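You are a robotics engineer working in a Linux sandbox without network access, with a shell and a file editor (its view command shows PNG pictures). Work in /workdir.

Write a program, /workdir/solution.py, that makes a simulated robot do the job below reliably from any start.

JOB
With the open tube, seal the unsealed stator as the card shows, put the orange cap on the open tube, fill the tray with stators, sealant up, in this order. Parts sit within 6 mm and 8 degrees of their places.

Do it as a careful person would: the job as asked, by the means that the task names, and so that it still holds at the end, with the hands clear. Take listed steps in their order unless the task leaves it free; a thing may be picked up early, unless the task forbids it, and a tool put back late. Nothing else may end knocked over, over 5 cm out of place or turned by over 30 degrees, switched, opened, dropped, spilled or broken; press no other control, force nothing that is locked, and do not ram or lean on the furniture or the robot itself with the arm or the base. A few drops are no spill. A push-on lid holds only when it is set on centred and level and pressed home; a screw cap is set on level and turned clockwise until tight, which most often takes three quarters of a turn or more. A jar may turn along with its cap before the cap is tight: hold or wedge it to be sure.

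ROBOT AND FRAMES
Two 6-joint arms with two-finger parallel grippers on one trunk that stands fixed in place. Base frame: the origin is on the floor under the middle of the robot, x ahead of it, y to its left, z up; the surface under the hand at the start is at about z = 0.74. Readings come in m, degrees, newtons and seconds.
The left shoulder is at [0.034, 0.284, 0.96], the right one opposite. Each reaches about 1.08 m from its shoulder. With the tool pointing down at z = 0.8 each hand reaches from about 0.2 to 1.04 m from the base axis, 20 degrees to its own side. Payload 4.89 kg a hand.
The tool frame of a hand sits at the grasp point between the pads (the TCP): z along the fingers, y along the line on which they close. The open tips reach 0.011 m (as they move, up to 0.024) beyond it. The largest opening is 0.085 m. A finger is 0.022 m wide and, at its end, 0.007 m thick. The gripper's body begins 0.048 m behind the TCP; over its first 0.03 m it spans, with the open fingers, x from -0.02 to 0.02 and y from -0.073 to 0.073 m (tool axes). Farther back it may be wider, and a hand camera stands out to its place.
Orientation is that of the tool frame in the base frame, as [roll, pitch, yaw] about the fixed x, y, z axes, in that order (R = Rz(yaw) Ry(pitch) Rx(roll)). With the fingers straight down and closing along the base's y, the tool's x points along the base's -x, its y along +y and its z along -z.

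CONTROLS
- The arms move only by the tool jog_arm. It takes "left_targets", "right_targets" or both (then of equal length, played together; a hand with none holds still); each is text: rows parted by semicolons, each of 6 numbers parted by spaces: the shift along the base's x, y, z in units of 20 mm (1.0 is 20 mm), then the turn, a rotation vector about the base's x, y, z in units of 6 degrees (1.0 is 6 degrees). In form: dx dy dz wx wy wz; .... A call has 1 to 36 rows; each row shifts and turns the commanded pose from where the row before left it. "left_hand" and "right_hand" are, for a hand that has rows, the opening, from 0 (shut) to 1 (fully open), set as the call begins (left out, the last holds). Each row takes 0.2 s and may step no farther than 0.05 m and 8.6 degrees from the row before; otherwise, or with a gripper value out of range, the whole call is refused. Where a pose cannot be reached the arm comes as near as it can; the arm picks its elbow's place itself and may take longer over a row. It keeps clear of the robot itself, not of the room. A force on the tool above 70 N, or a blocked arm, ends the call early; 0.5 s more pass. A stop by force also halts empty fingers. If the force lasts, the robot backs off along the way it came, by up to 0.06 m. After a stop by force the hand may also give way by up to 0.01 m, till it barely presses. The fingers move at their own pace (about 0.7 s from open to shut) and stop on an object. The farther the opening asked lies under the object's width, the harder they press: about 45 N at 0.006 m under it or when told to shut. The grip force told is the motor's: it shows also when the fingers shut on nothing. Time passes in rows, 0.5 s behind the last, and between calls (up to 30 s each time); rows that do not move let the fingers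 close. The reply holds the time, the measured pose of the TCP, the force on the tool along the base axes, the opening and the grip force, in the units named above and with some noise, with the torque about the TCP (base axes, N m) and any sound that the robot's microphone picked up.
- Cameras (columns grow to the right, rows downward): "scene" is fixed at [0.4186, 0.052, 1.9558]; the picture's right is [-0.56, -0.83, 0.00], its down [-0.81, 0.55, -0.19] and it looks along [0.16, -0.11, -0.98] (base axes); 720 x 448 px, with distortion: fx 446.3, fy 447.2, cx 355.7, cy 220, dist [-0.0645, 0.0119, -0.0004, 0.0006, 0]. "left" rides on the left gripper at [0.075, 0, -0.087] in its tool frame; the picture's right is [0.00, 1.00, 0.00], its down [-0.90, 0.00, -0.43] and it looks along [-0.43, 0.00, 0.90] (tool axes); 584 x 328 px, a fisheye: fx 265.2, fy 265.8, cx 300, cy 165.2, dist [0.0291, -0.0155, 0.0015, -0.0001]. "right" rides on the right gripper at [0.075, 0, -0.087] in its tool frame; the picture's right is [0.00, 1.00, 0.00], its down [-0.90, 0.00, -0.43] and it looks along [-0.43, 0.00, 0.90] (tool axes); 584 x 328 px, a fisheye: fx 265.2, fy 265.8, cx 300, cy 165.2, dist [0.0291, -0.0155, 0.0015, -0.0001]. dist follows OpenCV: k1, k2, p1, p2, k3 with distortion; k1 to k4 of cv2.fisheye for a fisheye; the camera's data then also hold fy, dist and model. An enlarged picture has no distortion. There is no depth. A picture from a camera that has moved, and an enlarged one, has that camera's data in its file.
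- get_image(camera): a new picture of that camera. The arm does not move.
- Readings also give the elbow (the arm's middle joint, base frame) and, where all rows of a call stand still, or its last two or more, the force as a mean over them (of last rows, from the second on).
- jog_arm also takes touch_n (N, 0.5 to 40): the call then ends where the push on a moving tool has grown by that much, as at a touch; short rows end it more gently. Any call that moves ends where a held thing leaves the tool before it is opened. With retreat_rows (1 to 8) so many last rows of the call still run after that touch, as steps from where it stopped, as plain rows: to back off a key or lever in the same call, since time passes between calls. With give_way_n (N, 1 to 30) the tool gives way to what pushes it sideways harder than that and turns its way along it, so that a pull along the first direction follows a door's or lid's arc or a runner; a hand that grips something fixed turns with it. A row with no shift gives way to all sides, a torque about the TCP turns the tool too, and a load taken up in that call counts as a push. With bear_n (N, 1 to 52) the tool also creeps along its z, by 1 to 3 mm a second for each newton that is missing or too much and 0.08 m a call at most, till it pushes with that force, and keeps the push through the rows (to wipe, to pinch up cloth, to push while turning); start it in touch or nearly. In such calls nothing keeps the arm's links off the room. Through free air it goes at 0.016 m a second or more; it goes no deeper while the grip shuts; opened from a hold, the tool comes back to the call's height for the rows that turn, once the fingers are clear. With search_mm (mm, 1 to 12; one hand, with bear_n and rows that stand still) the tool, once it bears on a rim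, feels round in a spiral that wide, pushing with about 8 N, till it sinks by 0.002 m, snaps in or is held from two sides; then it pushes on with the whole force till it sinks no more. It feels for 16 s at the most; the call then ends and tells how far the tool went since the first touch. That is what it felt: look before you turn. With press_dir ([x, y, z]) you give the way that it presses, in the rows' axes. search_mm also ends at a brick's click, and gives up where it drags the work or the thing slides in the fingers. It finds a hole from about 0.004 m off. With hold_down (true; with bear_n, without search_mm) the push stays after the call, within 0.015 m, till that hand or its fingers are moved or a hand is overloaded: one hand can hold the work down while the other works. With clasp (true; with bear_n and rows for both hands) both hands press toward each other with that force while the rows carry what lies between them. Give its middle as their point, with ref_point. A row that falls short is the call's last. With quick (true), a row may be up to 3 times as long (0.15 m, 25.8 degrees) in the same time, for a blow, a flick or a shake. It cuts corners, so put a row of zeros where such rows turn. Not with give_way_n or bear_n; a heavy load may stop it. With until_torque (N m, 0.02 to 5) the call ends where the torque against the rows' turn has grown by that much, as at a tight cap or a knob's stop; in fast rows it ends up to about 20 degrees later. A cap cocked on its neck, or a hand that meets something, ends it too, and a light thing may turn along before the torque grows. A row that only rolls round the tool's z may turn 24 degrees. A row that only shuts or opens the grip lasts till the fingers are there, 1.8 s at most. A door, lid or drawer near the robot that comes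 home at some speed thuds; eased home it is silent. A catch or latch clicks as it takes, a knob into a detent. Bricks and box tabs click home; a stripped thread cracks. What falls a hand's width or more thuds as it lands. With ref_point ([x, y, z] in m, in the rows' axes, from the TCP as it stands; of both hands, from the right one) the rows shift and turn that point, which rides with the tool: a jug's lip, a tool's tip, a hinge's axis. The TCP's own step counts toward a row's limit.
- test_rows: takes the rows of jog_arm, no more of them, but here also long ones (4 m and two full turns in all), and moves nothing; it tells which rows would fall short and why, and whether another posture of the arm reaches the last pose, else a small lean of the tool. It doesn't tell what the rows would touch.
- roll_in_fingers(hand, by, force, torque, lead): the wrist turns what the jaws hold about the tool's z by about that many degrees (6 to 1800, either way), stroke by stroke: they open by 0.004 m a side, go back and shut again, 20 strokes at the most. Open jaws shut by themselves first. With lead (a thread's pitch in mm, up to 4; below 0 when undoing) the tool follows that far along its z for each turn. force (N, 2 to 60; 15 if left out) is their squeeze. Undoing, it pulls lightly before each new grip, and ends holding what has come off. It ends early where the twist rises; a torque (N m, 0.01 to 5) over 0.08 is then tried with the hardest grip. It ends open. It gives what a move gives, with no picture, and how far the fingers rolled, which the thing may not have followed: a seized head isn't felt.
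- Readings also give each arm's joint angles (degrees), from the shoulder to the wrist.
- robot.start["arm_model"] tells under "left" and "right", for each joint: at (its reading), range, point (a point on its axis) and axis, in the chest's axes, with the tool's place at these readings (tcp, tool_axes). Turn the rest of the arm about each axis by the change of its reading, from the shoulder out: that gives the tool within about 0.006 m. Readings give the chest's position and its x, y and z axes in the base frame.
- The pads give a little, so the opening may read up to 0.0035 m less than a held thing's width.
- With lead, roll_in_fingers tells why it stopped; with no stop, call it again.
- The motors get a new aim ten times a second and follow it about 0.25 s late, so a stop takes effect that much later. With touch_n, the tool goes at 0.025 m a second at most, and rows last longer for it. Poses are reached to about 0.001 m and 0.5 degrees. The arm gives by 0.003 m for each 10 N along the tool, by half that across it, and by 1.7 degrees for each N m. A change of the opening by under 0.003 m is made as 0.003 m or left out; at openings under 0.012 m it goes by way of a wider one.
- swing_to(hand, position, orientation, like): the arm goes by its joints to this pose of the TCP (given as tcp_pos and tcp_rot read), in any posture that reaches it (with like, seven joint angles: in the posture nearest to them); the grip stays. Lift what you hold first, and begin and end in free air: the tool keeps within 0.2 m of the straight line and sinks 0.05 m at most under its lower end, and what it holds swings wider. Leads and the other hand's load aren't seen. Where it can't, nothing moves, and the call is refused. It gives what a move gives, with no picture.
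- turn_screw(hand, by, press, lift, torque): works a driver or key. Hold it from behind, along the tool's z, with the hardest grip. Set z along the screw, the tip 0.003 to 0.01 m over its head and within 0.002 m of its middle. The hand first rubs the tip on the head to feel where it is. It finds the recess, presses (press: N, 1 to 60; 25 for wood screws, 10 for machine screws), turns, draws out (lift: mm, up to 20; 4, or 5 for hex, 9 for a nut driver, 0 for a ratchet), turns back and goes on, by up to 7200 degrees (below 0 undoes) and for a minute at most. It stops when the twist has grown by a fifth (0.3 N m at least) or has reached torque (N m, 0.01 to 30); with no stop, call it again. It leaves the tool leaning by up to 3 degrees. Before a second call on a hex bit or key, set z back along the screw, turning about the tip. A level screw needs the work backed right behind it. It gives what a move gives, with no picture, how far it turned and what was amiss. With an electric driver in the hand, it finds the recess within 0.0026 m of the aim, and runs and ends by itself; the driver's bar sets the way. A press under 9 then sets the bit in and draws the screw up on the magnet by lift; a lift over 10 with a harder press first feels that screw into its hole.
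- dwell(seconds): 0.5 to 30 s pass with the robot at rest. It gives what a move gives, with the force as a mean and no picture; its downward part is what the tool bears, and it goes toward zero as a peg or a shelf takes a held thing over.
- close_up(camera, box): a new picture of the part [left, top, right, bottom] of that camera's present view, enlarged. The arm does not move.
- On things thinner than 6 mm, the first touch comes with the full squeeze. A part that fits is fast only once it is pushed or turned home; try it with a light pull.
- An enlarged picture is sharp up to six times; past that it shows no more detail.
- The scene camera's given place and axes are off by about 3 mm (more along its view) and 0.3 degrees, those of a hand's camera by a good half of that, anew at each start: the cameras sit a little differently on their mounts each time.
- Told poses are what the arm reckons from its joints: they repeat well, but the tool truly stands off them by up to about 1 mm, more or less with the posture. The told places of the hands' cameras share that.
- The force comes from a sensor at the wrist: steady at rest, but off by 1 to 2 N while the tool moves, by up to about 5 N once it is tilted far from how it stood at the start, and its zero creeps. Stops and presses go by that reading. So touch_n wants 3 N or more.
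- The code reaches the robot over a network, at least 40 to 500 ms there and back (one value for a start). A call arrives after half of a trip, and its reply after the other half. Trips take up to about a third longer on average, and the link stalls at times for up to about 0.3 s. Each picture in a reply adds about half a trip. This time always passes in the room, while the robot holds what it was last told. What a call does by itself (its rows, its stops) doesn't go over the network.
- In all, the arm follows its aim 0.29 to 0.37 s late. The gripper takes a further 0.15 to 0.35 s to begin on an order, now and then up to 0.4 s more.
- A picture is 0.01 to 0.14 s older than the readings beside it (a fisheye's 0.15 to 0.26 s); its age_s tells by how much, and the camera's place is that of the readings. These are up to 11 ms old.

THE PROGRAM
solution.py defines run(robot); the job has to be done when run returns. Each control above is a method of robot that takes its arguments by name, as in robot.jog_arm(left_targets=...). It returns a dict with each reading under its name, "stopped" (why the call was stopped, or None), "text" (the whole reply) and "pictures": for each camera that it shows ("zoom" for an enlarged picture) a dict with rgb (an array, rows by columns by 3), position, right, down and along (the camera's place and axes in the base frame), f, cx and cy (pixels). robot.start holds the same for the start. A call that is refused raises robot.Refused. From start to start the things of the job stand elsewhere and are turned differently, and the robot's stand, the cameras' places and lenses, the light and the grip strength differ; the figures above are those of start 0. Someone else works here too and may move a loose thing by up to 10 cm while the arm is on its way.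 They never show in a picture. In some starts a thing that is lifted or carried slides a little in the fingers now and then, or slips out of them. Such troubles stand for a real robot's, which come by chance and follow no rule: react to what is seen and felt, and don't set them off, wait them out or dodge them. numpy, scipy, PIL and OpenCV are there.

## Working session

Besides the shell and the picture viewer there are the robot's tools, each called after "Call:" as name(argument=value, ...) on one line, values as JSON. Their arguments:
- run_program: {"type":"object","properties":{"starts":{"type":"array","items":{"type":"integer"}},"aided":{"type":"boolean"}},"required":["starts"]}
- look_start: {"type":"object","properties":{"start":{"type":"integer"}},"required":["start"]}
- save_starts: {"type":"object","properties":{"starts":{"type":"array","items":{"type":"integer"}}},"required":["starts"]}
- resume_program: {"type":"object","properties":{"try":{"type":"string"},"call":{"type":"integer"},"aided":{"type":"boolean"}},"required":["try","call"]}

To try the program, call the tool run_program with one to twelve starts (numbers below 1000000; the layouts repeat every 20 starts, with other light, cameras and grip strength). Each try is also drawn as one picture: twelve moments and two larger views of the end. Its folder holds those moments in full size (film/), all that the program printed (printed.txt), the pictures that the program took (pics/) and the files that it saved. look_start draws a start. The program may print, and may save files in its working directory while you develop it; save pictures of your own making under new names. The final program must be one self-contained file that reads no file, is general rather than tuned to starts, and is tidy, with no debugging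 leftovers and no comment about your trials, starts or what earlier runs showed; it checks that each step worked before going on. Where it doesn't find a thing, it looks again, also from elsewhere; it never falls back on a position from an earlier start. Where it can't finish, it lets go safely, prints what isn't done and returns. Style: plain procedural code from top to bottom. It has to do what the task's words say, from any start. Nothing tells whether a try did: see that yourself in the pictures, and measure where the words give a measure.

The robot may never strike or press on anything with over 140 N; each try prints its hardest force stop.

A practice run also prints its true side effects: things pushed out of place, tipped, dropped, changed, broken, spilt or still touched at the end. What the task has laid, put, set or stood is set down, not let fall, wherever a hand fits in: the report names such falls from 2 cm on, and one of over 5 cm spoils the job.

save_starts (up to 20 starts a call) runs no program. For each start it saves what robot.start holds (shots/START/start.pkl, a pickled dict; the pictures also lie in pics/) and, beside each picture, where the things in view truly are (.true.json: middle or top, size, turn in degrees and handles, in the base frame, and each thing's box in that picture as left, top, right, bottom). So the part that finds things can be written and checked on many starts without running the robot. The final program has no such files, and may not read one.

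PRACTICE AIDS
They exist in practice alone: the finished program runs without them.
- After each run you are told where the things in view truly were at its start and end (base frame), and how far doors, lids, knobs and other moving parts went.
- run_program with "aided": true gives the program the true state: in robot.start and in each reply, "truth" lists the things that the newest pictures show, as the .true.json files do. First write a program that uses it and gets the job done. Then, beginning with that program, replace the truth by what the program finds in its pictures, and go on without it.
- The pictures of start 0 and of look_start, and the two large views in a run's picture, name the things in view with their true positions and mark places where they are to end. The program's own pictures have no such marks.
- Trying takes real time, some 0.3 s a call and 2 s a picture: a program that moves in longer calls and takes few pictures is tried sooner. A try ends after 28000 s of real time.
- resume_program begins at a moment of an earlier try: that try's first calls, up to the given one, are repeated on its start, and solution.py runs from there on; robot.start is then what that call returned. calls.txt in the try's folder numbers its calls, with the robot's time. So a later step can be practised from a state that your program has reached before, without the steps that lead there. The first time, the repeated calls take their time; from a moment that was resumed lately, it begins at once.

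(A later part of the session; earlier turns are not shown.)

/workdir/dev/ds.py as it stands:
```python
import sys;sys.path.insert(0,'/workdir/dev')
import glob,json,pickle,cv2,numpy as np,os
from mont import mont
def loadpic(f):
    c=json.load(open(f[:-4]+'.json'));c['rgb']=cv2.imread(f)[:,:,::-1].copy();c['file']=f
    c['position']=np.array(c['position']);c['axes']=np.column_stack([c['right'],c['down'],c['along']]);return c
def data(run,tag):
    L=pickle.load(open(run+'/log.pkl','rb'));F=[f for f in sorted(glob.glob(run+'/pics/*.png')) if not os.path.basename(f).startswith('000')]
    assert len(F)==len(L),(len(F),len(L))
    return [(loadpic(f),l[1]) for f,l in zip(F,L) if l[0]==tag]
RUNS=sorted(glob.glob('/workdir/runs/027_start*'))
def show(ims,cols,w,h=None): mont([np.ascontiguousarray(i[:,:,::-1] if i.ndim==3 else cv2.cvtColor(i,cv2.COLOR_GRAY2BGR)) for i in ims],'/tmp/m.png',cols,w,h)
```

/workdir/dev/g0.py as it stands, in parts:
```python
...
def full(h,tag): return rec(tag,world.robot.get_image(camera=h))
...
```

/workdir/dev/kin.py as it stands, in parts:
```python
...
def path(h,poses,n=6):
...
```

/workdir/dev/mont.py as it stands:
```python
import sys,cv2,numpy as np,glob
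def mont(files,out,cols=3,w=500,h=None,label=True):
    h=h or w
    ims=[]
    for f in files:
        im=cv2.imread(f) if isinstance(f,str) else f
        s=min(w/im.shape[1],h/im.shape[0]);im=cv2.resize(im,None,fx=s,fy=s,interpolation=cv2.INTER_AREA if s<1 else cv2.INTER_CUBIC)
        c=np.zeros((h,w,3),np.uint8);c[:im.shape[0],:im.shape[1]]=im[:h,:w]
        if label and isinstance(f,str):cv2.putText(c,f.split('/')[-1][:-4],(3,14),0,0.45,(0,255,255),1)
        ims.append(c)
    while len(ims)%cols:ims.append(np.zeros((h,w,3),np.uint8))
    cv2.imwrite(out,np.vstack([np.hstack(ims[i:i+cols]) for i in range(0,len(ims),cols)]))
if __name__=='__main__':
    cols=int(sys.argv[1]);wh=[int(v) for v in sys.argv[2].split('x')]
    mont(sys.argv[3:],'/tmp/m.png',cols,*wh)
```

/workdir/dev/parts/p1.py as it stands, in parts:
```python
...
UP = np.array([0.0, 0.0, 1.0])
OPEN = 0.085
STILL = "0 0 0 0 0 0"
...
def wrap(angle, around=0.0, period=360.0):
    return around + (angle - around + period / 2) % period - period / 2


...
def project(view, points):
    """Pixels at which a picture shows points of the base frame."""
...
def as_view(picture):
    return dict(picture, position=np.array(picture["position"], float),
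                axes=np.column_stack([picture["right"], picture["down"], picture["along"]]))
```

View /tmp/m.png

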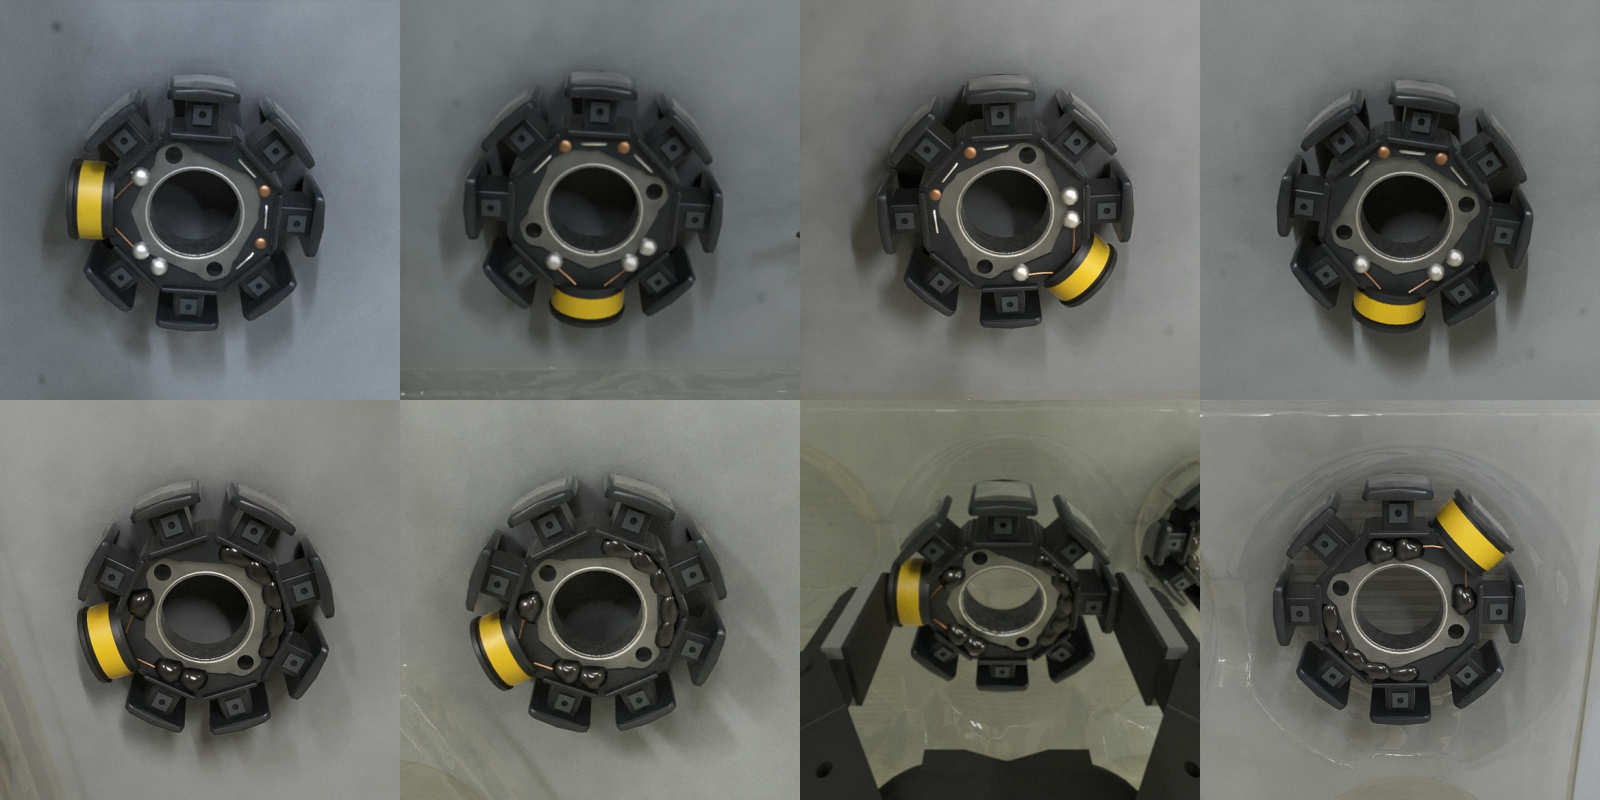

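```bash
cd /workdir; cat > dev/parts/p2a.py <<'EOF'


def develop(picture):
    """A picture with its camera's axes and its three channels, all free of the exposure."""
    red, green, blue = np.moveaxis(picture["rgb"].astype(np.float32) + 8, -1, 0)
    view = as_view(picture)
    view["light"] = np.log(red + green + blue)
    view["yellow"] = np.log((red + green) / 2 / blue)
    view["orange"] = np.log(red / green)
    return view


def sample(view, channel, points, blur=0.0):
    """A channel's values at points of the base frame, smoothed over blur; NaN outside the picture."""
    image = view[channel]
    sigma = blur * view["f"] / np.linalg.norm(points.reshape(-1, 3)[0] - view["position"])
    if sigma > 0.4:
        image = cv2.GaussianBlur(image, (0, 0), sigma)
    pixels = project(view, points).astype(np.float32).reshape(-1, points.shape[-2], 2)
    return cv2.remap(image, pixels, None, cv2.INTER_LINEAR, borderValue=np.nan).reshape(points.shape[:-1])


def polar(radius, angle, height):
    """Points in metres, from radii and heights in millimetres and angles in degrees."""
    radius, angle, height = np.broadcast_arrays(radius, np.radians(angle), height)
    return np.stack([radius * np.cos(angle), radius * np.sin(angle), height], -1).reshape(-1, 3) / 1000


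def frame(poses):
    """Axes of a thing from its pose: x, y, z, yaw, and its lean about the base's x and y."""
    poses = np.asarray(poses, float)
    lean = Rotation.from_rotvec(np.radians(poses[..., [4, 5, 5]] * [1, 1, 0]))
    return (lean * Rotation.from_rotvec(np.radians(poses[..., 3:4]) * UP)).as_matrix()


def placed(poses, points):
    return np.asarray(poses)[..., None, :3] + points @ np.swapaxes(frame(poses), -1, -2)


def likeness(views, model, poses, scale):
    """How well the pictures show a model at each pose, from -1 to 1."""
    total = weights = 0.0
    for channel, high, low, contrast, weight in model(scale):
        points = placed(poses, np.vstack([high, low]))
        for view in views:
            values = sample(view, channel, points, scale / 2)
            steps = np.nan_to_num(values[..., :len(high)] - values[..., len(high):]) / contrast
            total = total + weight * np.mean(steps / (1 + np.abs(steps)), -1)
            weights += weight
    return total / weights


def search(score, seeds, spread, scale, finest, count=600):
    """Breed the best poses, in ever smaller steps and ever finer detail; give the best and its score."""
    dice = np.random.default_rng(0)
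    poses, spread = np.atleast_2d(np.array(seeds, float)), np.array(spread, float)
    for _ in range(16):
        poses = poses[np.argsort(-score(poses, scale))[:count // 15]]
        parents, aunts, uncles = poses[dice.integers(len(poses), size=(3, count))]
        poses = np.vstack([poses, parents + 0.5 * (aunts - uncles) * dice.integers(2, size=(count, 1))
                           + spread * dice.normal(size=parents.shape) * dice.random((count, 1))])
        spread, scale = spread * 0.8, max(finest, scale * 0.8)
    scores = score(poses, finest)
    return poses[np.argmax(scores)], scores.max()
EOF
cat > dev/vt.py <<'EOF'
import sys;sys.path.insert(0,'/workdir/dev')
from ds import *
import glob as _g,time
for f in ['p1']+sorted(os.path.basename(x)[:-3] for x in _g.glob('/workdir/dev/parts/p2*.py')): exec(open(f'/workdir/dev/parts/{f}.py').read())
def V(run,tag): return [(develop(v),t) for v,t in data(run,tag)]
def near(truth,name,P): return min([t for t in truth if name in t['name'] and ('tray' in name or 'tray' not in t['name'])],key=lambda t:np.linalg.norm(np.array(t['centre'])-P),default=None)
def aim(v,z):
    H,W=v['rgb'].shape[:2];d=v['axes']@[(W/2-v['cx'])/v['f'],(H/2-v['cy'])/v['f'],1];return v['position']+d*(z-v['position'][2])/d[2]
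np.set_printoptions(precision=2,suppress=True,linewidth=200)
EOF
cat > /tmp/t1.py <<'EOF'
exec(open('/workdir/dev/vt.py').read())
A=np.arange(0,360,7.5)
def ring(s):
    d=max(1.2,s*1000);return [('light',polar(14.1,np.r_[A,A],21),np.vstack([polar(14.1-d,A,21),polar(14.1+d,A,21)]),.5,1)]
acc={}
for r in RUNS:
  for v,T in V(r,'unsealed'):
    t=near(T,'stator',aim(v,.76));p0=np.r_[t['centre'][:2],.74,t['yaw'],0,0]
    p,s=search(lambda P,s:likeness([v],ring,P,s),p0,[.002,.002,0,0,0,0],.002,.0003)
    p2,s2=search(lambda P,s:likeness([v],ring,P,s),p,[.001,.001,.003,0,0,0],.0005,.0003)
    print(r[-2:],(p-p0)[:3]*1000,s,(p2-p0)[:3]*1000,s2,t['yaw'])
    g=np.stack(np.meshgrid(np.linspace(-.045,.045,601),np.linspace(.045,-.045,601)),-1)
    for z in (21,23,25):
        P=placed(p,np.dstack([g,np.full(g.shape[:2],z/1000)]).reshape(-1,3)).reshape(601,601,3)
        acc.setdefault(z,[]).append(cv2.remap(v['rgb'],project(v,P).astype(np.float32),None,cv2.INTER_LINEAR))
show([np.clip(np.mean(a,0)*1.5,0,255).astype(np.uint8) for a in acc.values()],3,601,601)
EOF
python3 /tmp/t1.py
```

```text
23 [-1.39 -1.44  0.  ] 0.18825378 [-4.88 -1.35 10.42] 0.5960175 -94.0
24 [-2.27 -2.77  0.  ] 0.2514036 [-5.11 -2.73  8.73] 0.5882995 -4.0
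27 [-1.77  1.19  0.  ] 0.2899472 [-4.64  1.14  8.43] 0.6020548 48.0
28 [-0.22  0.94  0.  ] 0.27107134 [-3.39  1.01  8.81] 0.6024292 -9.0
37 [-0.3   1.24  0.  ] 0.16845067 [-4.    1.15 10.69] 0.57864887 -18.0
38 [-1.47  1.6   0.  ] 0.15620145 [-4.86  1.98 10.76] 0.60385084 2.0
45 [-1.68 -1.19  0.  ] 0.131842 [-5.55 -0.68 12.03] 0.610422 -87.0
46 [-2.5  -1.25  0.  ] 0.2498386 [-5.57 -1.16  9.16] 0.5819805 -79.0
```

View /tmp/m.png

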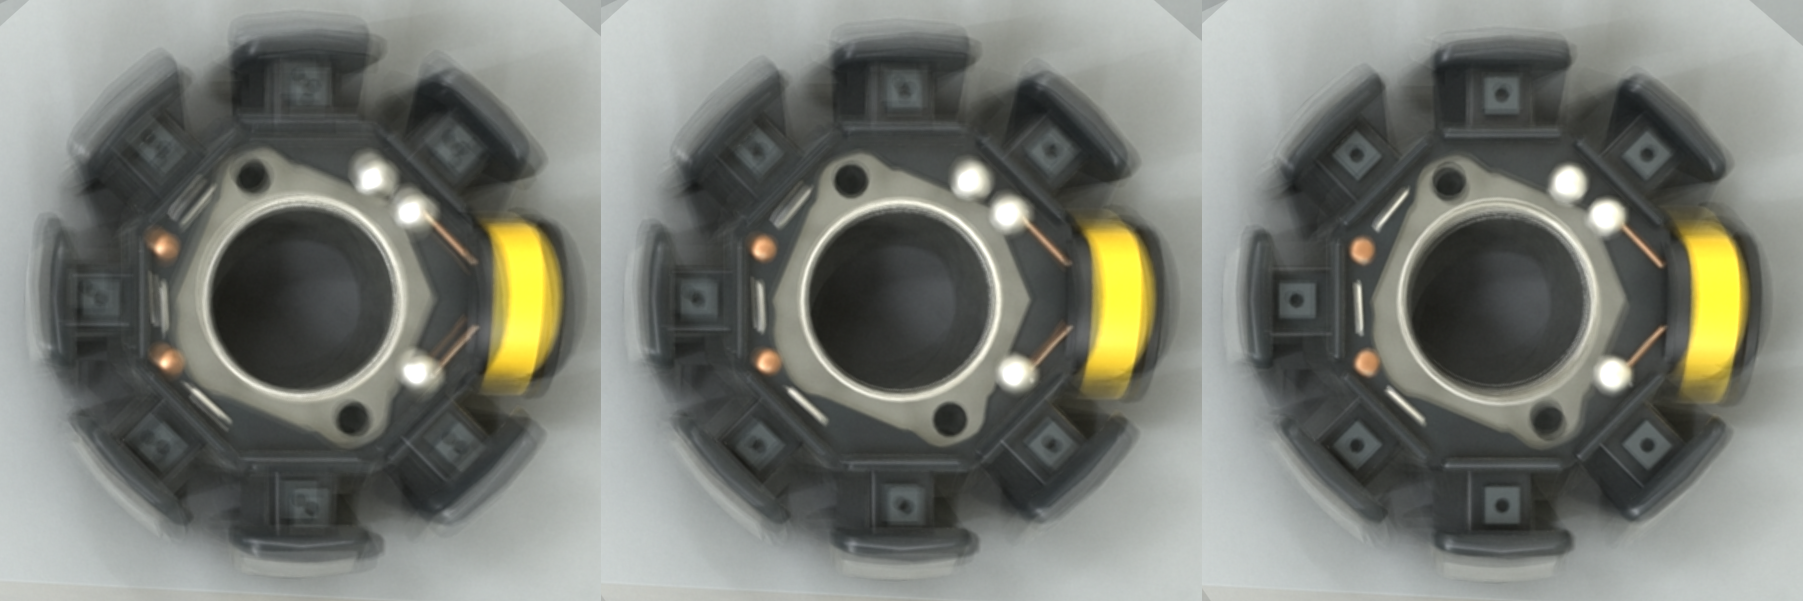

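```bash
cd /workdir; cat > /tmp/t1.py <<'EOF'
exec(open('/workdir/dev/vt.py').read())
A=np.arange(0,360,7.5)
def ring(s):
    d=max(1.0,s*1000);return [('light',polar(14.8,np.r_[A,A],21),np.vstack([polar(14.8-d,A,21),polar(14.8+d,A,21)]),.5,1)]
def blob(v,p,P,rad,sign):
    # refine pixel of a blob by DoG
    u=project(v,placed(p,P[None]))[0];s=v['f']*rad/np.linalg.norm(p[:3]-v['position'])
    key=('dog',round(s,1))
    if key not in v: v[key]=cv2.GaussianBlur(v['light'],(0,0),s*.6)-cv2.GaussianBlur(v['light'],(0,0),s*1.2)
    D=sign*v[key];w=int(v['f']*.002/.19);x,y=int(u[0]),int(u[1]);W=D[y-w:y+w+1,x-w:x+w+1]
    if W.shape!=(2*w+1,2*w+1):return None
    j,i=np.unravel_index(W.argmax(),W.shape)
    if min(i,j)==0 or max(i,j)==2*w:return None
    dx=.5*(W[j,i-1]-W[j,i+1])/(W[j,i-1]-2*W[j,i]+W[j,i+1]);dy=.5*(W[j-1,i]-W[j+1,i])/(W[j-1,i]-2*W[j,i]+W[j+1,i])
    return np.array([x-w+i+dx,y-w+j+dy])
F={f'dot{a}':(31.2,a,23.5,.0009,-1) for a in range(45,360,45)}
F.update(h1=(19.7,-67.5,21,.002,-1),h2=(19.7,112.5,21,.002,-1))
G=dict(b1=(20.5,-33.4,22.5,.002,1),b2=(20.5,38.4,22.5,.002,1),b3=(20.5,60.1,22.5,.002,1),c1=(22.5,160.1,22,.002,1),c2=(22.5,205.2,22,.002,1))
obs={};E=[]
for r in RUNS:
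  for tag in ('unsealed','stator'):
   for v,T in V(r,tag):
    t=near(T,'stator',aim(v,.76))
    if t is None or np.linalg.norm(t['centre']-aim(v,.753))>.01:continue
    p0=np.r_[t['centre'][:2],.74,t['yaw'],0,0]
    p,s=search(lambda P,s:likeness([v],ring,P,s),p0,[.002,.002,.002,0,0,0],.002,.0003,150)
    vd=(p[:3]+[0,0,.021]-v['position']);q=v['position']+vd*(.761-v['position'][2])/vd[2]
    E.append((r[-2:],(q-p0[:3])[:2]@vd[:2]/np.linalg.norm(vd[:2])*1000,(p[2]-.74)*1000,s))
    for k,f in {**F,**(G if 'unse' in t['name'] else {})}.items():
        u=blob(v,p,polar(*f[:3])[0],f[3],f[4])
        if u is not None: obs.setdefault(k,[]).append(({a:b for a,b in v.items() if a in('position','axes','f','cx','cy')},p,u))
print(len(E),np.mean([e[1:] for e in E],0),np.std([e[1:] for e in E],0))
for k,O in obs.items():
    f={**F,**G}[k]
    res=least_squares(lambda x:np.concatenate([project(v,placed(p,polar(*x)))[0]-u for v,p,u in O]),f[:3],loss='soft_l1')
    print(k,len(O),res.x,np.median(abs(res.fun)))
EOF
time python3 /tmp/t1.py
```

```text
103 [0.06 1.07 0.55] [1.2  1.3  0.02]
dot45 103 [31.08 45.11 23.56] 0.5210353653234705
dot90 102 [31.1  90.11 23.58] 0.45452013781785183
dot135 102 [ 31.07 135.05  23.58] 0.4744744474174354
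dot180 102 [ 31.1  180.08  23.52] 0.42218224549509387
dot225 101 [ 31.04 225.05  23.58] 0.45384811244093726
dot270 103 [ 31.08 270.07  23.56] 0.4836637454147592
dot315 103 [ 31.08 315.1   23.54] 0.48399331157392567
h1 103 [ 19.28 -67.23  20.55] 0.4801245820518574
h2 103 [ 19.32 112.55  20.59] 0.4939539001041311
b1 16 [ 20.34 -33.9   22.66] 1.1625823924222232
b2 16 [20.5  38.81 22.79] 0.8296524671290513
b3 16 [20.64 60.83 22.69] 0.9238062434194205
c1 16 [ 22.44 159.88  21.99] 0.3793296151647496
c2 16 [ 22.51 204.6   21.86] 0.6139703654649367
real	0m6.637s
user	0m6.577s
sys	0m0.192s
```

```bash
cd /workdir; cat > dev/parts/p2b.py <<'EOF'


def stator_model(scale):
    """Pairs of points on a stator, the first brighter or yellower than the second."""
    gap = 1000 * scale
    around, poles, twice = np.arange(0, 360, 10), np.arange(45, 360, 45), np.arange(0, 720, 15)
    holes, cross = polar(19.4, [-67.5] * 4 + [112.5] * 4, 20.6), polar(1, [0, 90, 180, 270], 0)
    dots = polar(31.3, np.repeat(poles, 4), 23.6)
    tape = np.linspace(-14, 14, 5)
    pairs = [("light", polar(14.9 + gap / 4, twice, 21), polar(14.9 + np.where(twice < 360, -1, 1) * (0.8 + 1.4 * gap),
                                                               twice, 21), 0.5, 2),
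             ("light", holes + (2.6 + gap / 2) * np.tile(cross, (2, 1)), holes, 0.5, 1),
             ("light", polar(45 + gap, around, 13), polar(35, around, 20), 0.5, min(1.0, gap / 2)),
             ("yellow", polar(33, tape, 25 - tape ** 2 / 50), polar(33, tape + 180, 25), 0.5, 1)]
    if gap < 1.5:
        pairs.append(("light", dots + 1.8 * np.tile(cross, (7, 1)), dots, 0.3, 1))
    return pairs


def scatter(centre, reach, count):
    """Poses strewn evenly around one."""
    return centre + np.multiply(reach, np.random.default_rng(1).uniform(-1, 1, (count, len(centre))))


def fit_stator(views, guess, reach=0.02, rise=0.0, lean=0.0):
    """The pose of the stator nearest to a guess, and how well it shows."""
    def score(poses, scale):
        return likeness(views, stator_model, poses, scale)
    seeds = scatter(np.r_[guess[:3], 0, 0, 0], [reach, reach, rise, 180, lean, lean], 20000 if lean else 4000)
    spread = [0.003, 0.003, min(rise, 0.005), 15, min(lean, 8), min(lean, 8)]
    pose, _ = search(score, seeds, spread, 0.003, 0.0003)
    return search(score, pose, np.divide(spread, 4), 0.0005, 0.0003, 200)
EOF
cat > /tmp/t1.py <<'EOF'
exec(open('/workdir/dev/vt.py').read())
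rng=np.random.default_rng(0)
for r in RUNS:
  E=[];t0=time.time()
  for tag in ('unsealed','stator'):
   for v,T in V(r,tag)[::2]:
    t=near(T,'stator',aim(v,.76))
    if t is None or np.linalg.norm(t['centre']-aim(v,.753))>.01:continue
    p0=np.r_[t['centre'][:2],.74,t['yaw'],0,0]
    p,s=fit_stator([v],p0+np.r_[rng.uniform(-.015,.015,2),0,0,0,0])
    q,s2=search(lambda P,s:likeness([v],stator_model,P,s),p,[.0005,.0005,.002,1,2,2],.0005,.0003,200)
    E.append([*((p-p0)[:2]*1000),wrap(p[3]-p0[3]),s,(q[2]-.74)*1000,*q[4:],s2])
  E=np.array(E);print(r[-2:],len(E),'%.1fs'%((time.time()-t0)/len(E)),abs(E).max(0),E[:,[3,7]].min(0))
EOF
time python3 /tmp/t1.py
```

```text
23 7 0.4s [2.35 1.38 0.93 0.65 1.41 0.39 0.94 0.65] [0.62 0.63]
24 7 0.4s [2.26 3.25 0.66 0.65 1.11 0.77 1.61 0.66] [0.62 0.63]
27 7 0.4s [1.69 1.52 0.7  0.64 1.93 1.21 1.37 0.66] [0.61 0.64]
28 7 0.5s [1.49 1.25 1.38 0.65 0.99 0.94 1.46 0.66] [0.62 0.63]
37 7 0.5s [1.42 1.41 0.89 0.66 0.43 0.48 1.04 0.66] [0.62 0.62]
38 7 0.5s [1.32 3.24 1.21 0.65 1.75 1.34 0.81 0.66] [0.63 0.63]
45 7 0.5s [1.33 1.6  1.14 0.64 1.87 1.43 1.1  0.66] [0.6  0.61]
46 7 0.5s [3.27 1.27 0.86 0.64 1.12 0.77 1.92 0.65] [0.62 0.63]
real	0m25.742s
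user	0m25.686s
sys	0m0.336s
```

```bash
cd /workdir; cat > /tmp/t1.py <<'EOF'
exec(open('/workdir/dev/vt.py').read())
rng=np.random.default_rng(0);ims=[]
for r in sorted(glob.glob('runs/028*')):
   for (v,T),(v2,_) in zip(V(r,'drop'),V(r,'drop2')):
    S=[t for t in T if 'stator' in t['name'] and 'tray' not in t['name'] and np.linalg.norm(t['centre']-aim(v,.76))<.08]
    if not S: continue
    t=max(S,key=lambda t:t['centre'][2])
    if t['centre'][2]<.76 and t['tilt']<5: continue
    c=np.array(t['centre']);g=c+np.r_[rng.uniform(-.01,.01,2),0];g[2]=.765
    t0=time.time();out=[]
    for vs in ([v],[v,v2]):
        p,s=fit_stator(vs,g,.025,.025,50)
        out.append(f"{(placed(p,np.array([[0,0,.013]]))[0]-c)*1000} {np.hypot(*p[4:]):.0f} s{s:.2f}")
    print(r[-2:],c[2],t['tilt'],out,'%.1f'%(time.time()-t0))
    im=v['rgb'].copy()
    for u in project(v,placed(p,np.vstack([polar(14.9,np.arange(0,360,20),21),polar(40,np.arange(0,360,10),13)]))):cv2.circle(im,tuple(u.astype(int)),2,(255,0,0),-1)
    ims.append(im)
show(ims,6,280,280)
EOF
time python3 /tmp/t1.py
```

```text
31 0.786 7 ['[-1.18  3.06 -0.22] 8 s0.57', '[ 1.02  2.77 -4.81] 7 s0.37'] 1.5
31 0.789 1 ['[-0.76  2.18 -2.01] 2 s0.58', '[ 0.43  1.67 -4.8 ] 2 s0.35'] 1.5
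31 0.783 13 ['[-1.23  1.83 -1.63] 13 s0.66', '[-1.07  1.74 -1.93] 14 s0.41'] 1.4
31 0.793 8 ['[-0.32  2.36 -1.86] 9 s0.60', '[-1.2   2.1  -0.45] 10 s0.38'] 1.5
31 0.783 15 ['[  2.28  -2.28 -14.2 ] 18 s0.24', '[ -1.86   2.36 -10.5 ] 22 s0.18'] 1.4
31 0.784 168 ['[ 6.36 -5.23 -2.74] 61 s0.31', '[-0.19  1.18 -2.71] 14 s0.33'] 1.5
31 0.782 169 ['[ 0.65  0.04 -4.5 ] 1 s0.31', '[-0.51 -0.2  -2.16] 13 s0.32'] 1.7
34 0.772 29 ['[ 1.31 -0.37 -3.72] 30 s0.63', '[-0.75 -0.42  0.53] 31 s0.58'] 1.5
34 0.788 1 ['[ 1.64  0.85 -3.96] 2 s0.59', '[-0.19  0.74 -0.1 ] 3 s0.55'] 1.4
34 0.781 90 ['[-6.09 -9.16 -3.26] 54 s0.29', '[ 17.53  15.9  -24.08] 70 s0.24'] 1.5
34 0.79 21 ['[ 2.96  0.77 -2.44] 22 s0.48', '[1.59 0.2  1.04] 23 s0.48'] 1.7
34 0.783 15 ['[ 0.92 -2.28  5.31] 46 s0.50', '[-0.1   0.44 -3.55] 13 s0.54'] 1.6
34 0.771 28 ['[-2.67 -0.22  2.12] 29 s0.63', '[-0.55  0.59 -4.21] 26 s0.49'] 1.5
34 0.785 14 ['[17.69 11.57  0.96] 50 s0.29', '[18.35 12.52  2.42] 44 s0.25'] 1.5
34 0.785 15 ['[-2.49  0.36 -0.05] 15 s0.62', '[-0.78  0.06 -3.96] 14 s0.61'] 1.6
36 0.773 33 ['[ 1.23 -2.03  0.66] 33 s0.63', '[ 0.16 -2.25  3.69] 34 s0.55'] 1.5
36 0.77 30 ['[ 1.38 -1.48  1.39] 31 s0.55', '[ 1.11 -1.42  2.98] 31 s0.55'] 1.5
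36 0.778 53 ['[-7.89  5.81 -4.73] 42 s0.33', '[ 4.24 -0.57 -7.88] 57 s0.24'] 1.5
36 0.779 57 ['[ 7.66  6.16 -6.29] 51 s0.37', '[-0.34 -1.33  4.12] 58 s0.43'] 1.5
36 0.754 180 ['[-5.02 -1.3  11.28] 10 s0.30', '[-0.22  1.11 -6.83] 7 s0.30'] 1.4
36 0.785 8 ['[-3.12  0.97 -0.47] 9 s0.57', '[-0.72  0.49 -5.43] 11 s0.48'] 1.6
real	0m33.227s
user	0m30.852s
sys	0m2.891s
```

View /tmp/m.png

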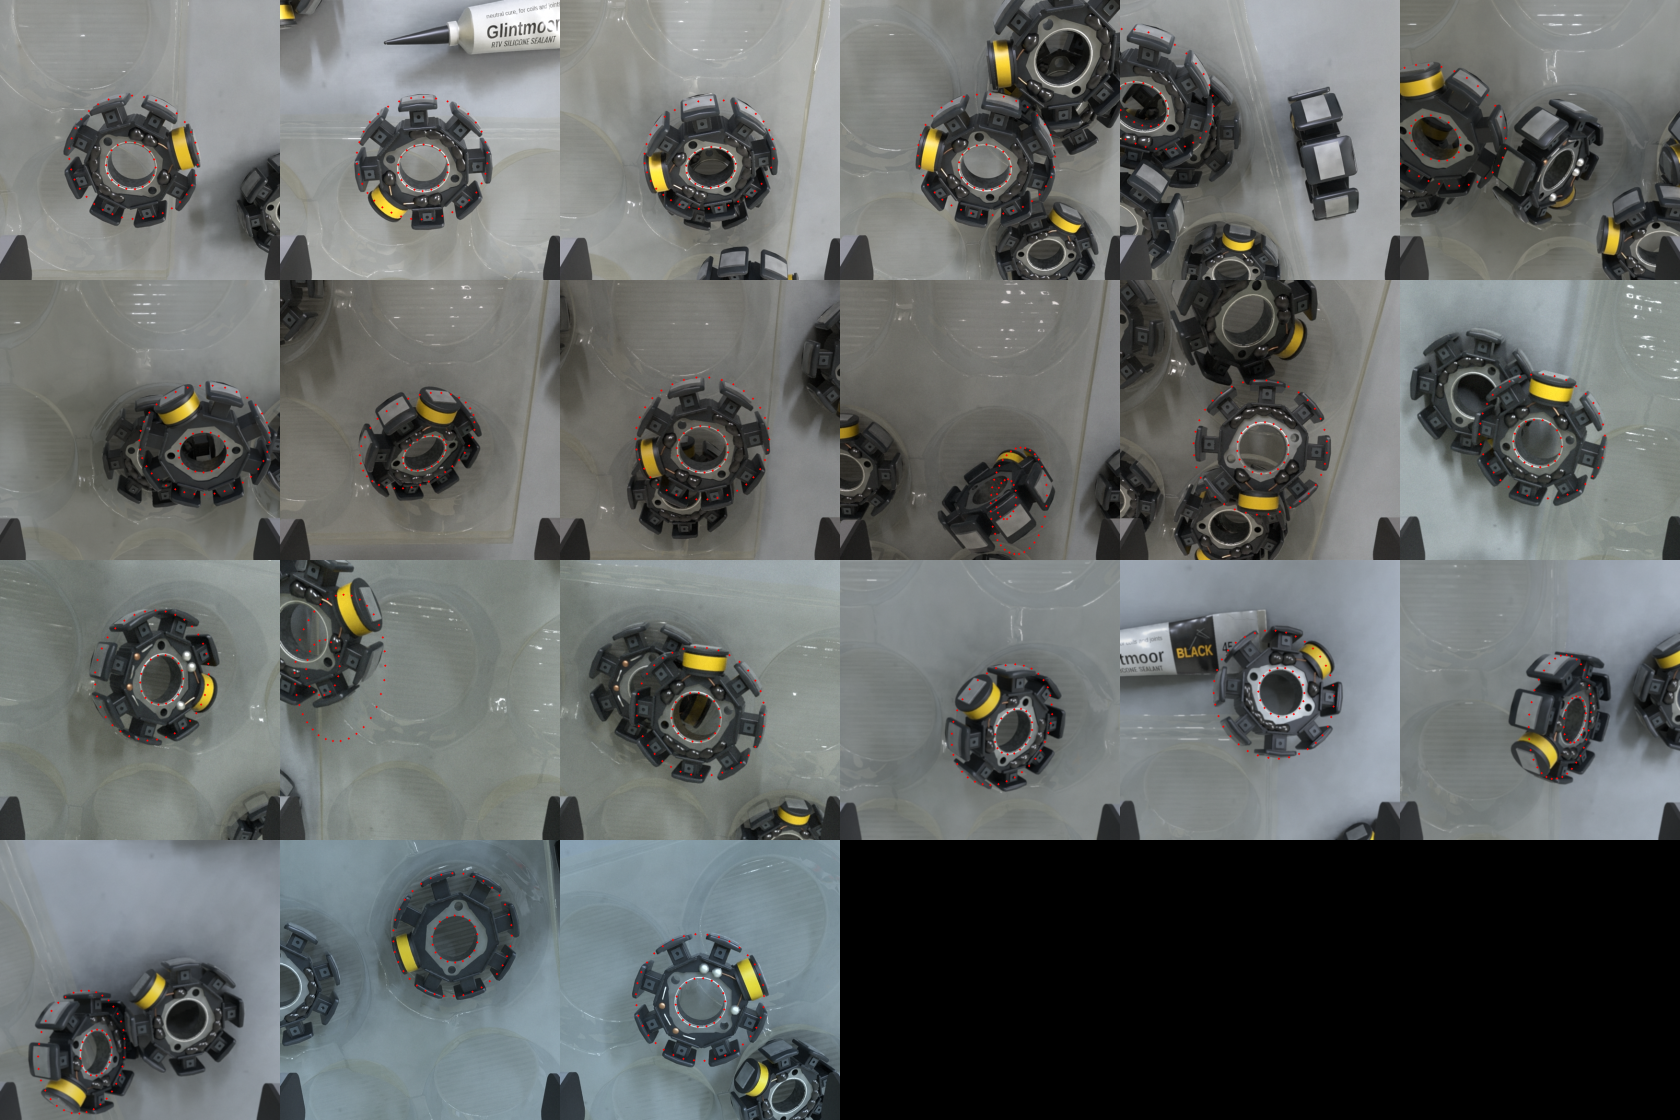

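```bash
cd /workdir; cat > /tmp/t1.py <<'EOF'
exec(open('/workdir/dev/vt.py').read())
import matplotlib;matplotlib.use('Agg');import matplotlib.pyplot as plt
ims=[]
for r in RUNS[:6]:
   for v,T in V(r,'tray'):
     y=cv2.GaussianBlur(v['yellow'],(0,0),.8);m=np.median(y[60:200,200:400])
     ims.append(np.clip((y-m)*1200+110,0,255).astype(np.uint8))
show(ims,3,584,328)
EOF
python3 /tmp/t1.py || (sed -i '/matplotlib/d' /tmp/t1.py; python3 /tmp/t1.py)
```

```text
Traceback (most recent call last):
  File "/tmp/t1.py", line 2, in <module>
    import matplotlib;matplotlib.use('Agg');import matplotlib.pyplot as plt
    ^^^^^^^^^^^^^^^^^
ModuleNotFoundError: No module named 'matplotlib'
```

View /tmp/m.png

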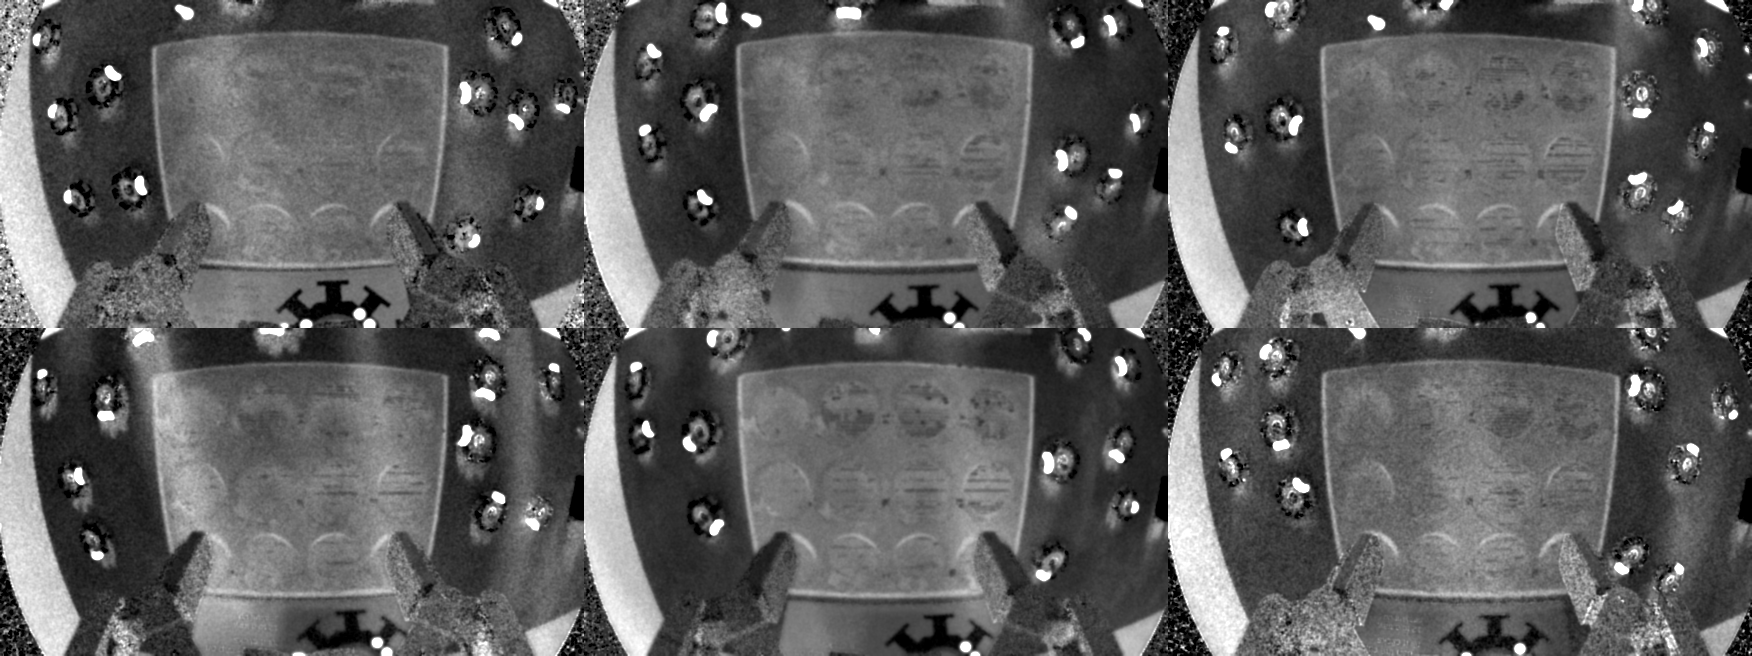

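```bash
cd /workdir; cat > dev/parts/p2c.py <<'EOF'


def tray_model(scale):
    """The clear tray is yellower than the bench, most so along its rim."""
    along = np.linspace(-0.95, 0.95, 25)
    rim = np.array([corner for side in (-1, 1) for run in along for corner in ([side, run, 1], [run, side, 1])])
    outward = np.trunc(rim) * [1, 1, 0] * (0.001 + scale)
    return [("yellow", rim * TRAY - outward, rim * TRAY + outward, 0.05, 1)]


def fit_tray(views, guess, reach):
    def score(poses, scale):
        return likeness(views, tray_model, poses, scale)
    seeds = scatter(np.r_[guess[:2], TABLE, 0, 0, 0], [reach, reach, 0, 30, 0, 0], 6000)
    return search(score, seeds, [0.01, 0.01, 0, 3, 0, 0], 0.015, 0.0015, 300)
EOF
sed -i 's/^OPEN = 0.085/OPEN = 0.085\nTABLE = 0.74\nTRAY = np.array([0.1905, 0.2305, 0.036])/' dev/parts/p1.py
cat > /tmp/t1.py <<'EOF'
exec(open('/workdir/dev/vt.py').read())
rng=np.random.default_rng(0)
for r in RUNS:
  for tag in ('tray','end'):
   for v,T in V(r,tag):
     t=near(T,'tray',0);c=np.array(t['centre']);t0=time.time()
     p,s=fit_tray([v],c+rng.uniform(-.1,.1,3),.15)
     def sc(X,s):
        out=[]
        global TRAY
        old=TRAY
        for x in X:
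            TRAY=np.r_[x[4:],.036];out.append(likeness([v],tray_model,np.r_[x[:4],0,0][None],s)[0])
        TRAY=old;return np.array(out)
     dt=time.time()-t0
     q,s2=search(sc,np.r_[p[:4],TRAY[:2]],[.001,.001,0,.3,.001,.001],.0015,.0015,45)
     print(r[-2:],tag,(p[:2]-c[:2])*1000,'%.1f'%(p[3]-t['yaw']),'%.2f'%s,(q[:2]-c[:2])*1000,q[4:]*1000,'%.2f %.1fs'%(s2,dt))
EOF
python3 /tmp/t1.py
```

```text
23 tray [  5.38 -11.18] 0.2 0.23 [ 6.33 -8.69] [191.05 228.31] 0.25 0.2s
23 end [  6.68 -11.64] 0.6 0.23 [  7.04 -12.03] [191.91 231.65] 0.25 0.1s
24 tray [-13.48 -15.77] -0.5 0.19 [-12.53 -16.12] [189.31 231.52] 0.20 0.1sTraceback (most recent call last):
  File "/tmp/t1.py", line 6, in <module>
    t=near(T,'tray',0);c=np.array(t['centre']);t0=time.time()
                                  ~^^^^^^^^^^
TypeError: 'NoneType' object is not subscriptable
```

```bash
cd /workdir; cat > /tmp/t1.py <<'EOF'
exec(open('/workdir/dev/vt.py').read())
rng=np.random.default_rng(0)
ims=[]
for r in RUNS[:4]:
  for tag in ('trayz',):
   for v,T in V(r,tag):
     t=near(T,'tray',0);c=np.array(t['centre']);t0=time.time()
     im=np.clip((cv2.GaussianBlur(v['yellow'],(0,0),.8)-np.median(v['yellow'][100:300,200:400]))*1200+130,0,255).astype(np.uint8);im=cv2.cvtColor(im,cv2.COLOR_GRAY2RGB)
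     for z,col in((0,(255,0,0)),(.036,(0,255,0))):
        P=tray_model(-.001)[0][1]*[1,1,0]+[c[0],c[1],.74+z]
        for u in project(v,P):cv2.circle(im,tuple(u.round().astype(int)),1,col,-1)
     ims+=[im,v['rgb']]
show(ims[:4],2,760,600)
EOF
python3 /tmp/t1.py
```

```text
(no output)
```

View /tmp/m.png

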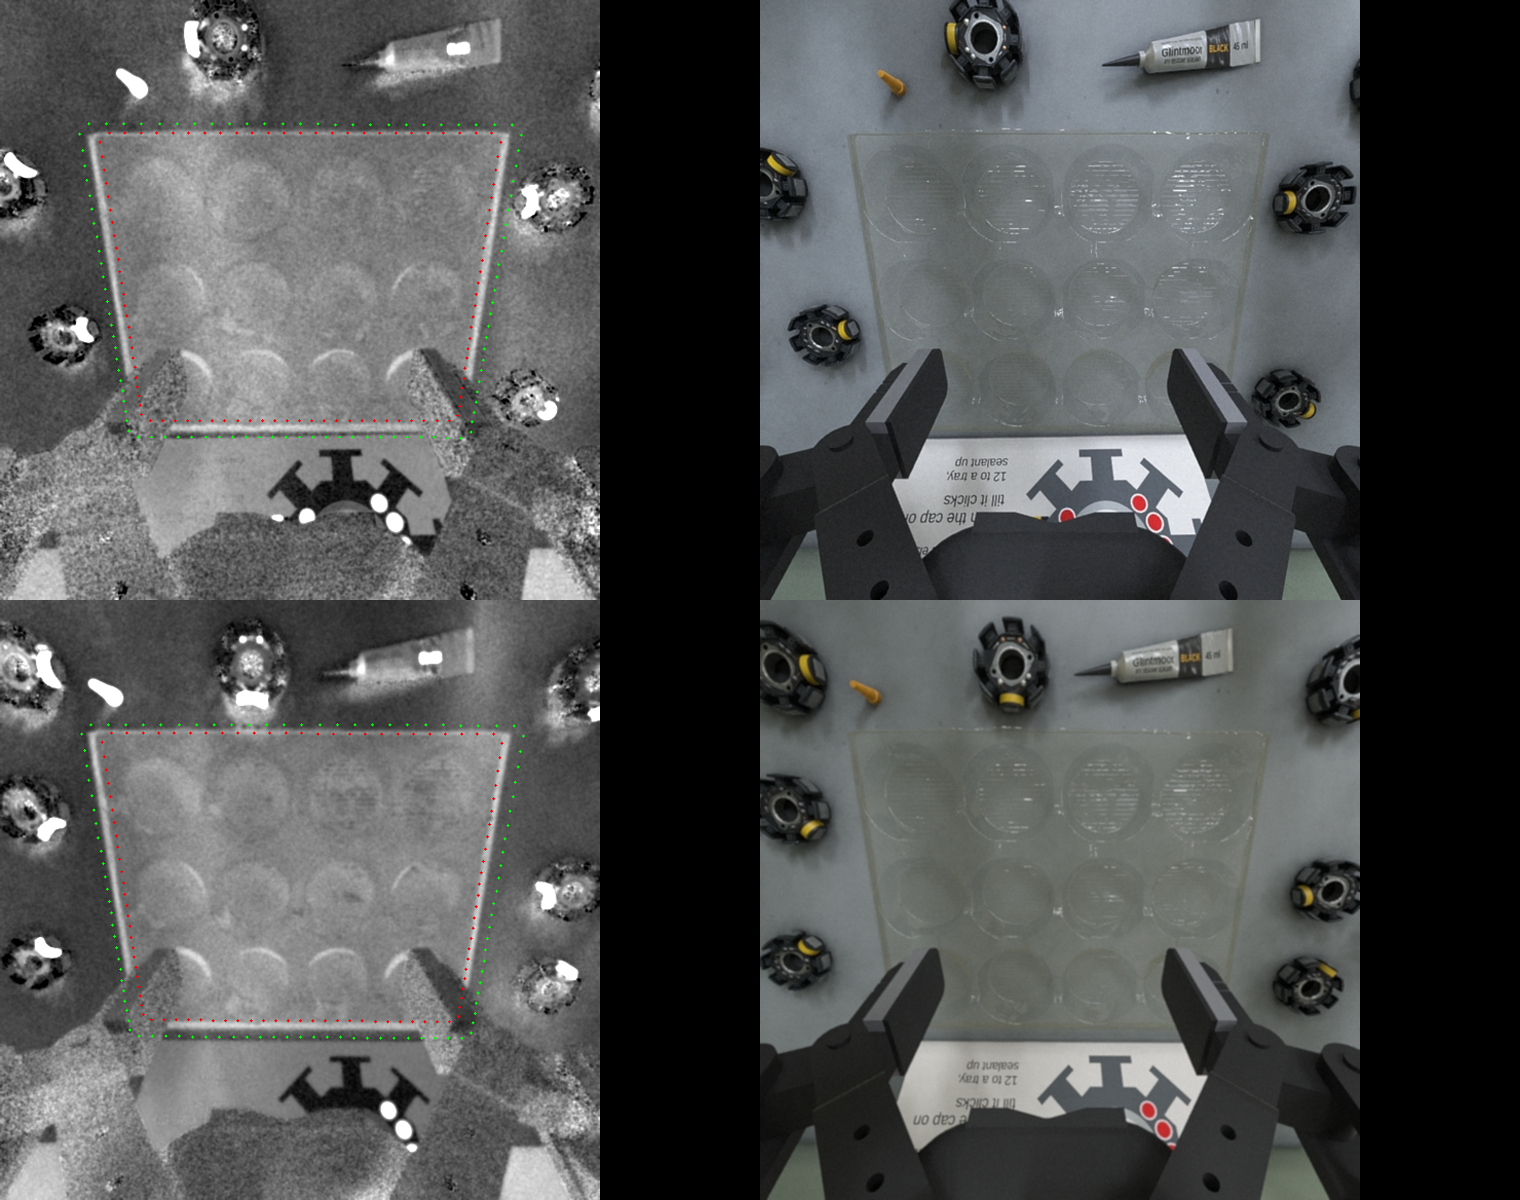

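```bash
cd /workdir; sed -i 's/0.2305, 0.036/0.2305, 0.02/' dev/parts/p1.py; cat > /tmp/t1.py <<'EOF'
exec(open('/workdir/dev/vt.py').read())
rng=np.random.default_rng(0)
for r in RUNS:
  c=None
  for tag in ('tray','trayz','end'):
   for v,T in V(r,tag):
     t=near(T,'tray',0)
     if t is None: continue
     c=np.array(t['centre']);t0=time.time()
     p,s=fit_tray([v],c+rng.uniform(-.1,.1,3),.15)
     q,s2=search(lambda P,s:likeness([v],tray_model,P,s),p,[.001,.001,.003,.3,0,0],.0015,.0015,150)
     print(r[-2:],tag,(p[:2]-c[:2])*1000,'%.1f'%(p[3]-t['yaw']),'%.2f'%s,(q[:3]-[*c[:2],.74])*1000,'%.2f'%(s2))
EOF
python3 /tmp/t1.py
```

```text
23 tray [ 1.78 -1.95] -0.1 0.45 [ 1.81 -1.96 -0.04] 0.45
23 trayz [ 2.8  -1.36] 0.2 0.48 [ 2.76 -1.05 -0.43] 0.48
23 end [ 1.62 -1.6 ] 0.8 0.44 [ 1.64 -1.52 -0.25] 0.44
24 tray [-0.09 -3.79] 0.2 0.40 [ 0.03 -3.81 -1.31] 0.40
24 trayz [ 0.55 -4.09] -0.1 0.46 [ 0.68 -4.16 -0.86] 0.47
27 tray [ 1.72 -0.89] -0.3 0.42 [ 2.06  0.94 -2.53] 0.45
27 trayz [3.05 0.27] -0.0 0.48 [ 2.56  0.57 -2.8 ] 0.51
28 tray [3.38 1.3 ] 0.4 0.42 [ 3.43  1.33 -2.18] 0.44
28 trayz [4.25 1.2 ] 0.5 0.47 [ 3.8   0.69 -1.92] 0.49
28 end [4.06 0.13] -0.5 0.38 [4.06 0.16 0.74] 0.38
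37 tray [2.87 0.98] 0.1 0.42 [3.19 0.81 0.41] 0.42
37 trayz [3.17 1.65] 0.3 0.48 [ 3.09  1.68 -0.24] 0.48
37 end [3.25 1.66] 0.1 0.42 [3.22 1.64 0.28] 0.42
38 tray [1.83 3.07] -0.0 0.45 [1.77 3.08 1.43] 0.46
38 trayz [1.64 3.61] 0.0 0.50 [1.81 3.27 1.6 ] 0.52
38 end [0.75 2.86] -0.2 0.45 [0.74 2.86 0.72] 0.45
45 tray [ 1.42 -0.64] -0.0 0.46 [ 1.38 -0.38  1.65] 0.47
45 trayz [1.59 0.05] 0.0 0.50 [1.94 0.26 1.64] 0.52
45 end [ 1.99 -0.54] 0.3 0.43 [ 1.52 -0.22  1.56] 0.45
46 tray [-0.29 -3.48] -0.4 0.41 [-0.51 -3.41 -1.23] 0.41
46 trayz [-0.15 -3.64] -0.2 0.46 [ 0.01 -3.87 -1.46] 0.48
46 end [-1.24 -3.45] -0.6 0.40 [-2.04 -3.1  -2.05] 0.41
```

```bash
cd /workdir; for r in runs/0{08,09,10,11,12,13,14,15,16,17,18,19,20,21,22,23,24,25,26}*; do echo $r $(ls $r/pics | grep -c png) $(for e in dev/e*.py; do tail -c 300 $e | cmp -s - <(tail -c 300 $r/solution.py) && echo $e; done); done; cat dev/e12.py | cut -c1-220
```

```text
runs/008_start1 10 dev/e4.py
runs/009_start1 18
runs/010_start1 4
runs/011_start1 17 dev/e6.py
runs/012_start1 11
runs/013_start1 14 dev/e5.py
runs/014_start1 16
runs/015_start1 5
runs/016_start1 6
runs/017_start1 6
runs/018_start1 18 dev/e7.py
runs/019_start1 9 dev/e8.py
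runs/020_start1 8
runs/021_start1 6 dev/e9.py
runs/022_start0 6 dev/e3.py
runs/022_start2 6 dev/e3.py
runs/022_start3 5 dev/e3.py
runs/023_start1 10 dev/e10.py
runs/024_start1 7
runs/025_start1 7 dev/e11.py
runs/026_start0 14 dev/e12.py
def extra(r): return [l[:60] for l in r['text'].split('\n') if not l.startswith(('left','right','chest','clock'))]
def run(robot):
    begin(robot)
    tr=np.array(truth('batch stator tray')[0]['centre'])
    st=[s for s in truth('taped stator') if s['centre'][1]<tr[1]]
    h='right'
    def pr(t):
        r=S['r'];print(t,r[h+'_tcp_pos'],r[h+'_wrist_force'],r[h+'_width'],r[h+'_gripper_force'],extra(r))
    for s,(dx,dy),yaw in zip(st,[(0,-.055),(0,.055),(-.12,-.165),(-.12,-.055)],[0,90,45,0]):
        c=np.array(s['centre']);R=down((s['yaw']+22.5)%45-22.5,0)
        move(h,c+[0,0,.1],R,grip=.085)
        if yaw==45:zoom(h,c,.06)
        move(h,c+[0,0,.012],R,step=.02);pr('at')
        grip(h,0,1);move(h,c+[0,0,.1],R);pr('up')
        P=np.r_[tr[:2]+[dx,dy],.765];R=down(yaw,0)
        move(h,P+[0,0,.1],R);move(h,P+[0,0,.045],R,step=.02);pr('over')
        r=shift(h,[0,0,-.05],12,touch_n=5);pr('down')
        r=zoom(h,P,.08);print([(t['centre'],t['tilt']) for t in r['truth'] if np.linalg.norm(np.array(t['centre'])-P)<.04 or 'tray' in t['name']])
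        grip(h,.085,1);pr('open')
        r=zoom(h,P,.08);print([(t['centre'],t['tilt']) for t in r['truth'] if np.linalg.norm(np.array(t['centre'])-P)<.04 or 'tray' in t['name']])
        move(h,P+[0,0,.1],R);pr('left')
    lookat(h,tr+[0,-.055,0],.35,0,-25);robot.get_image(camera=h)
```

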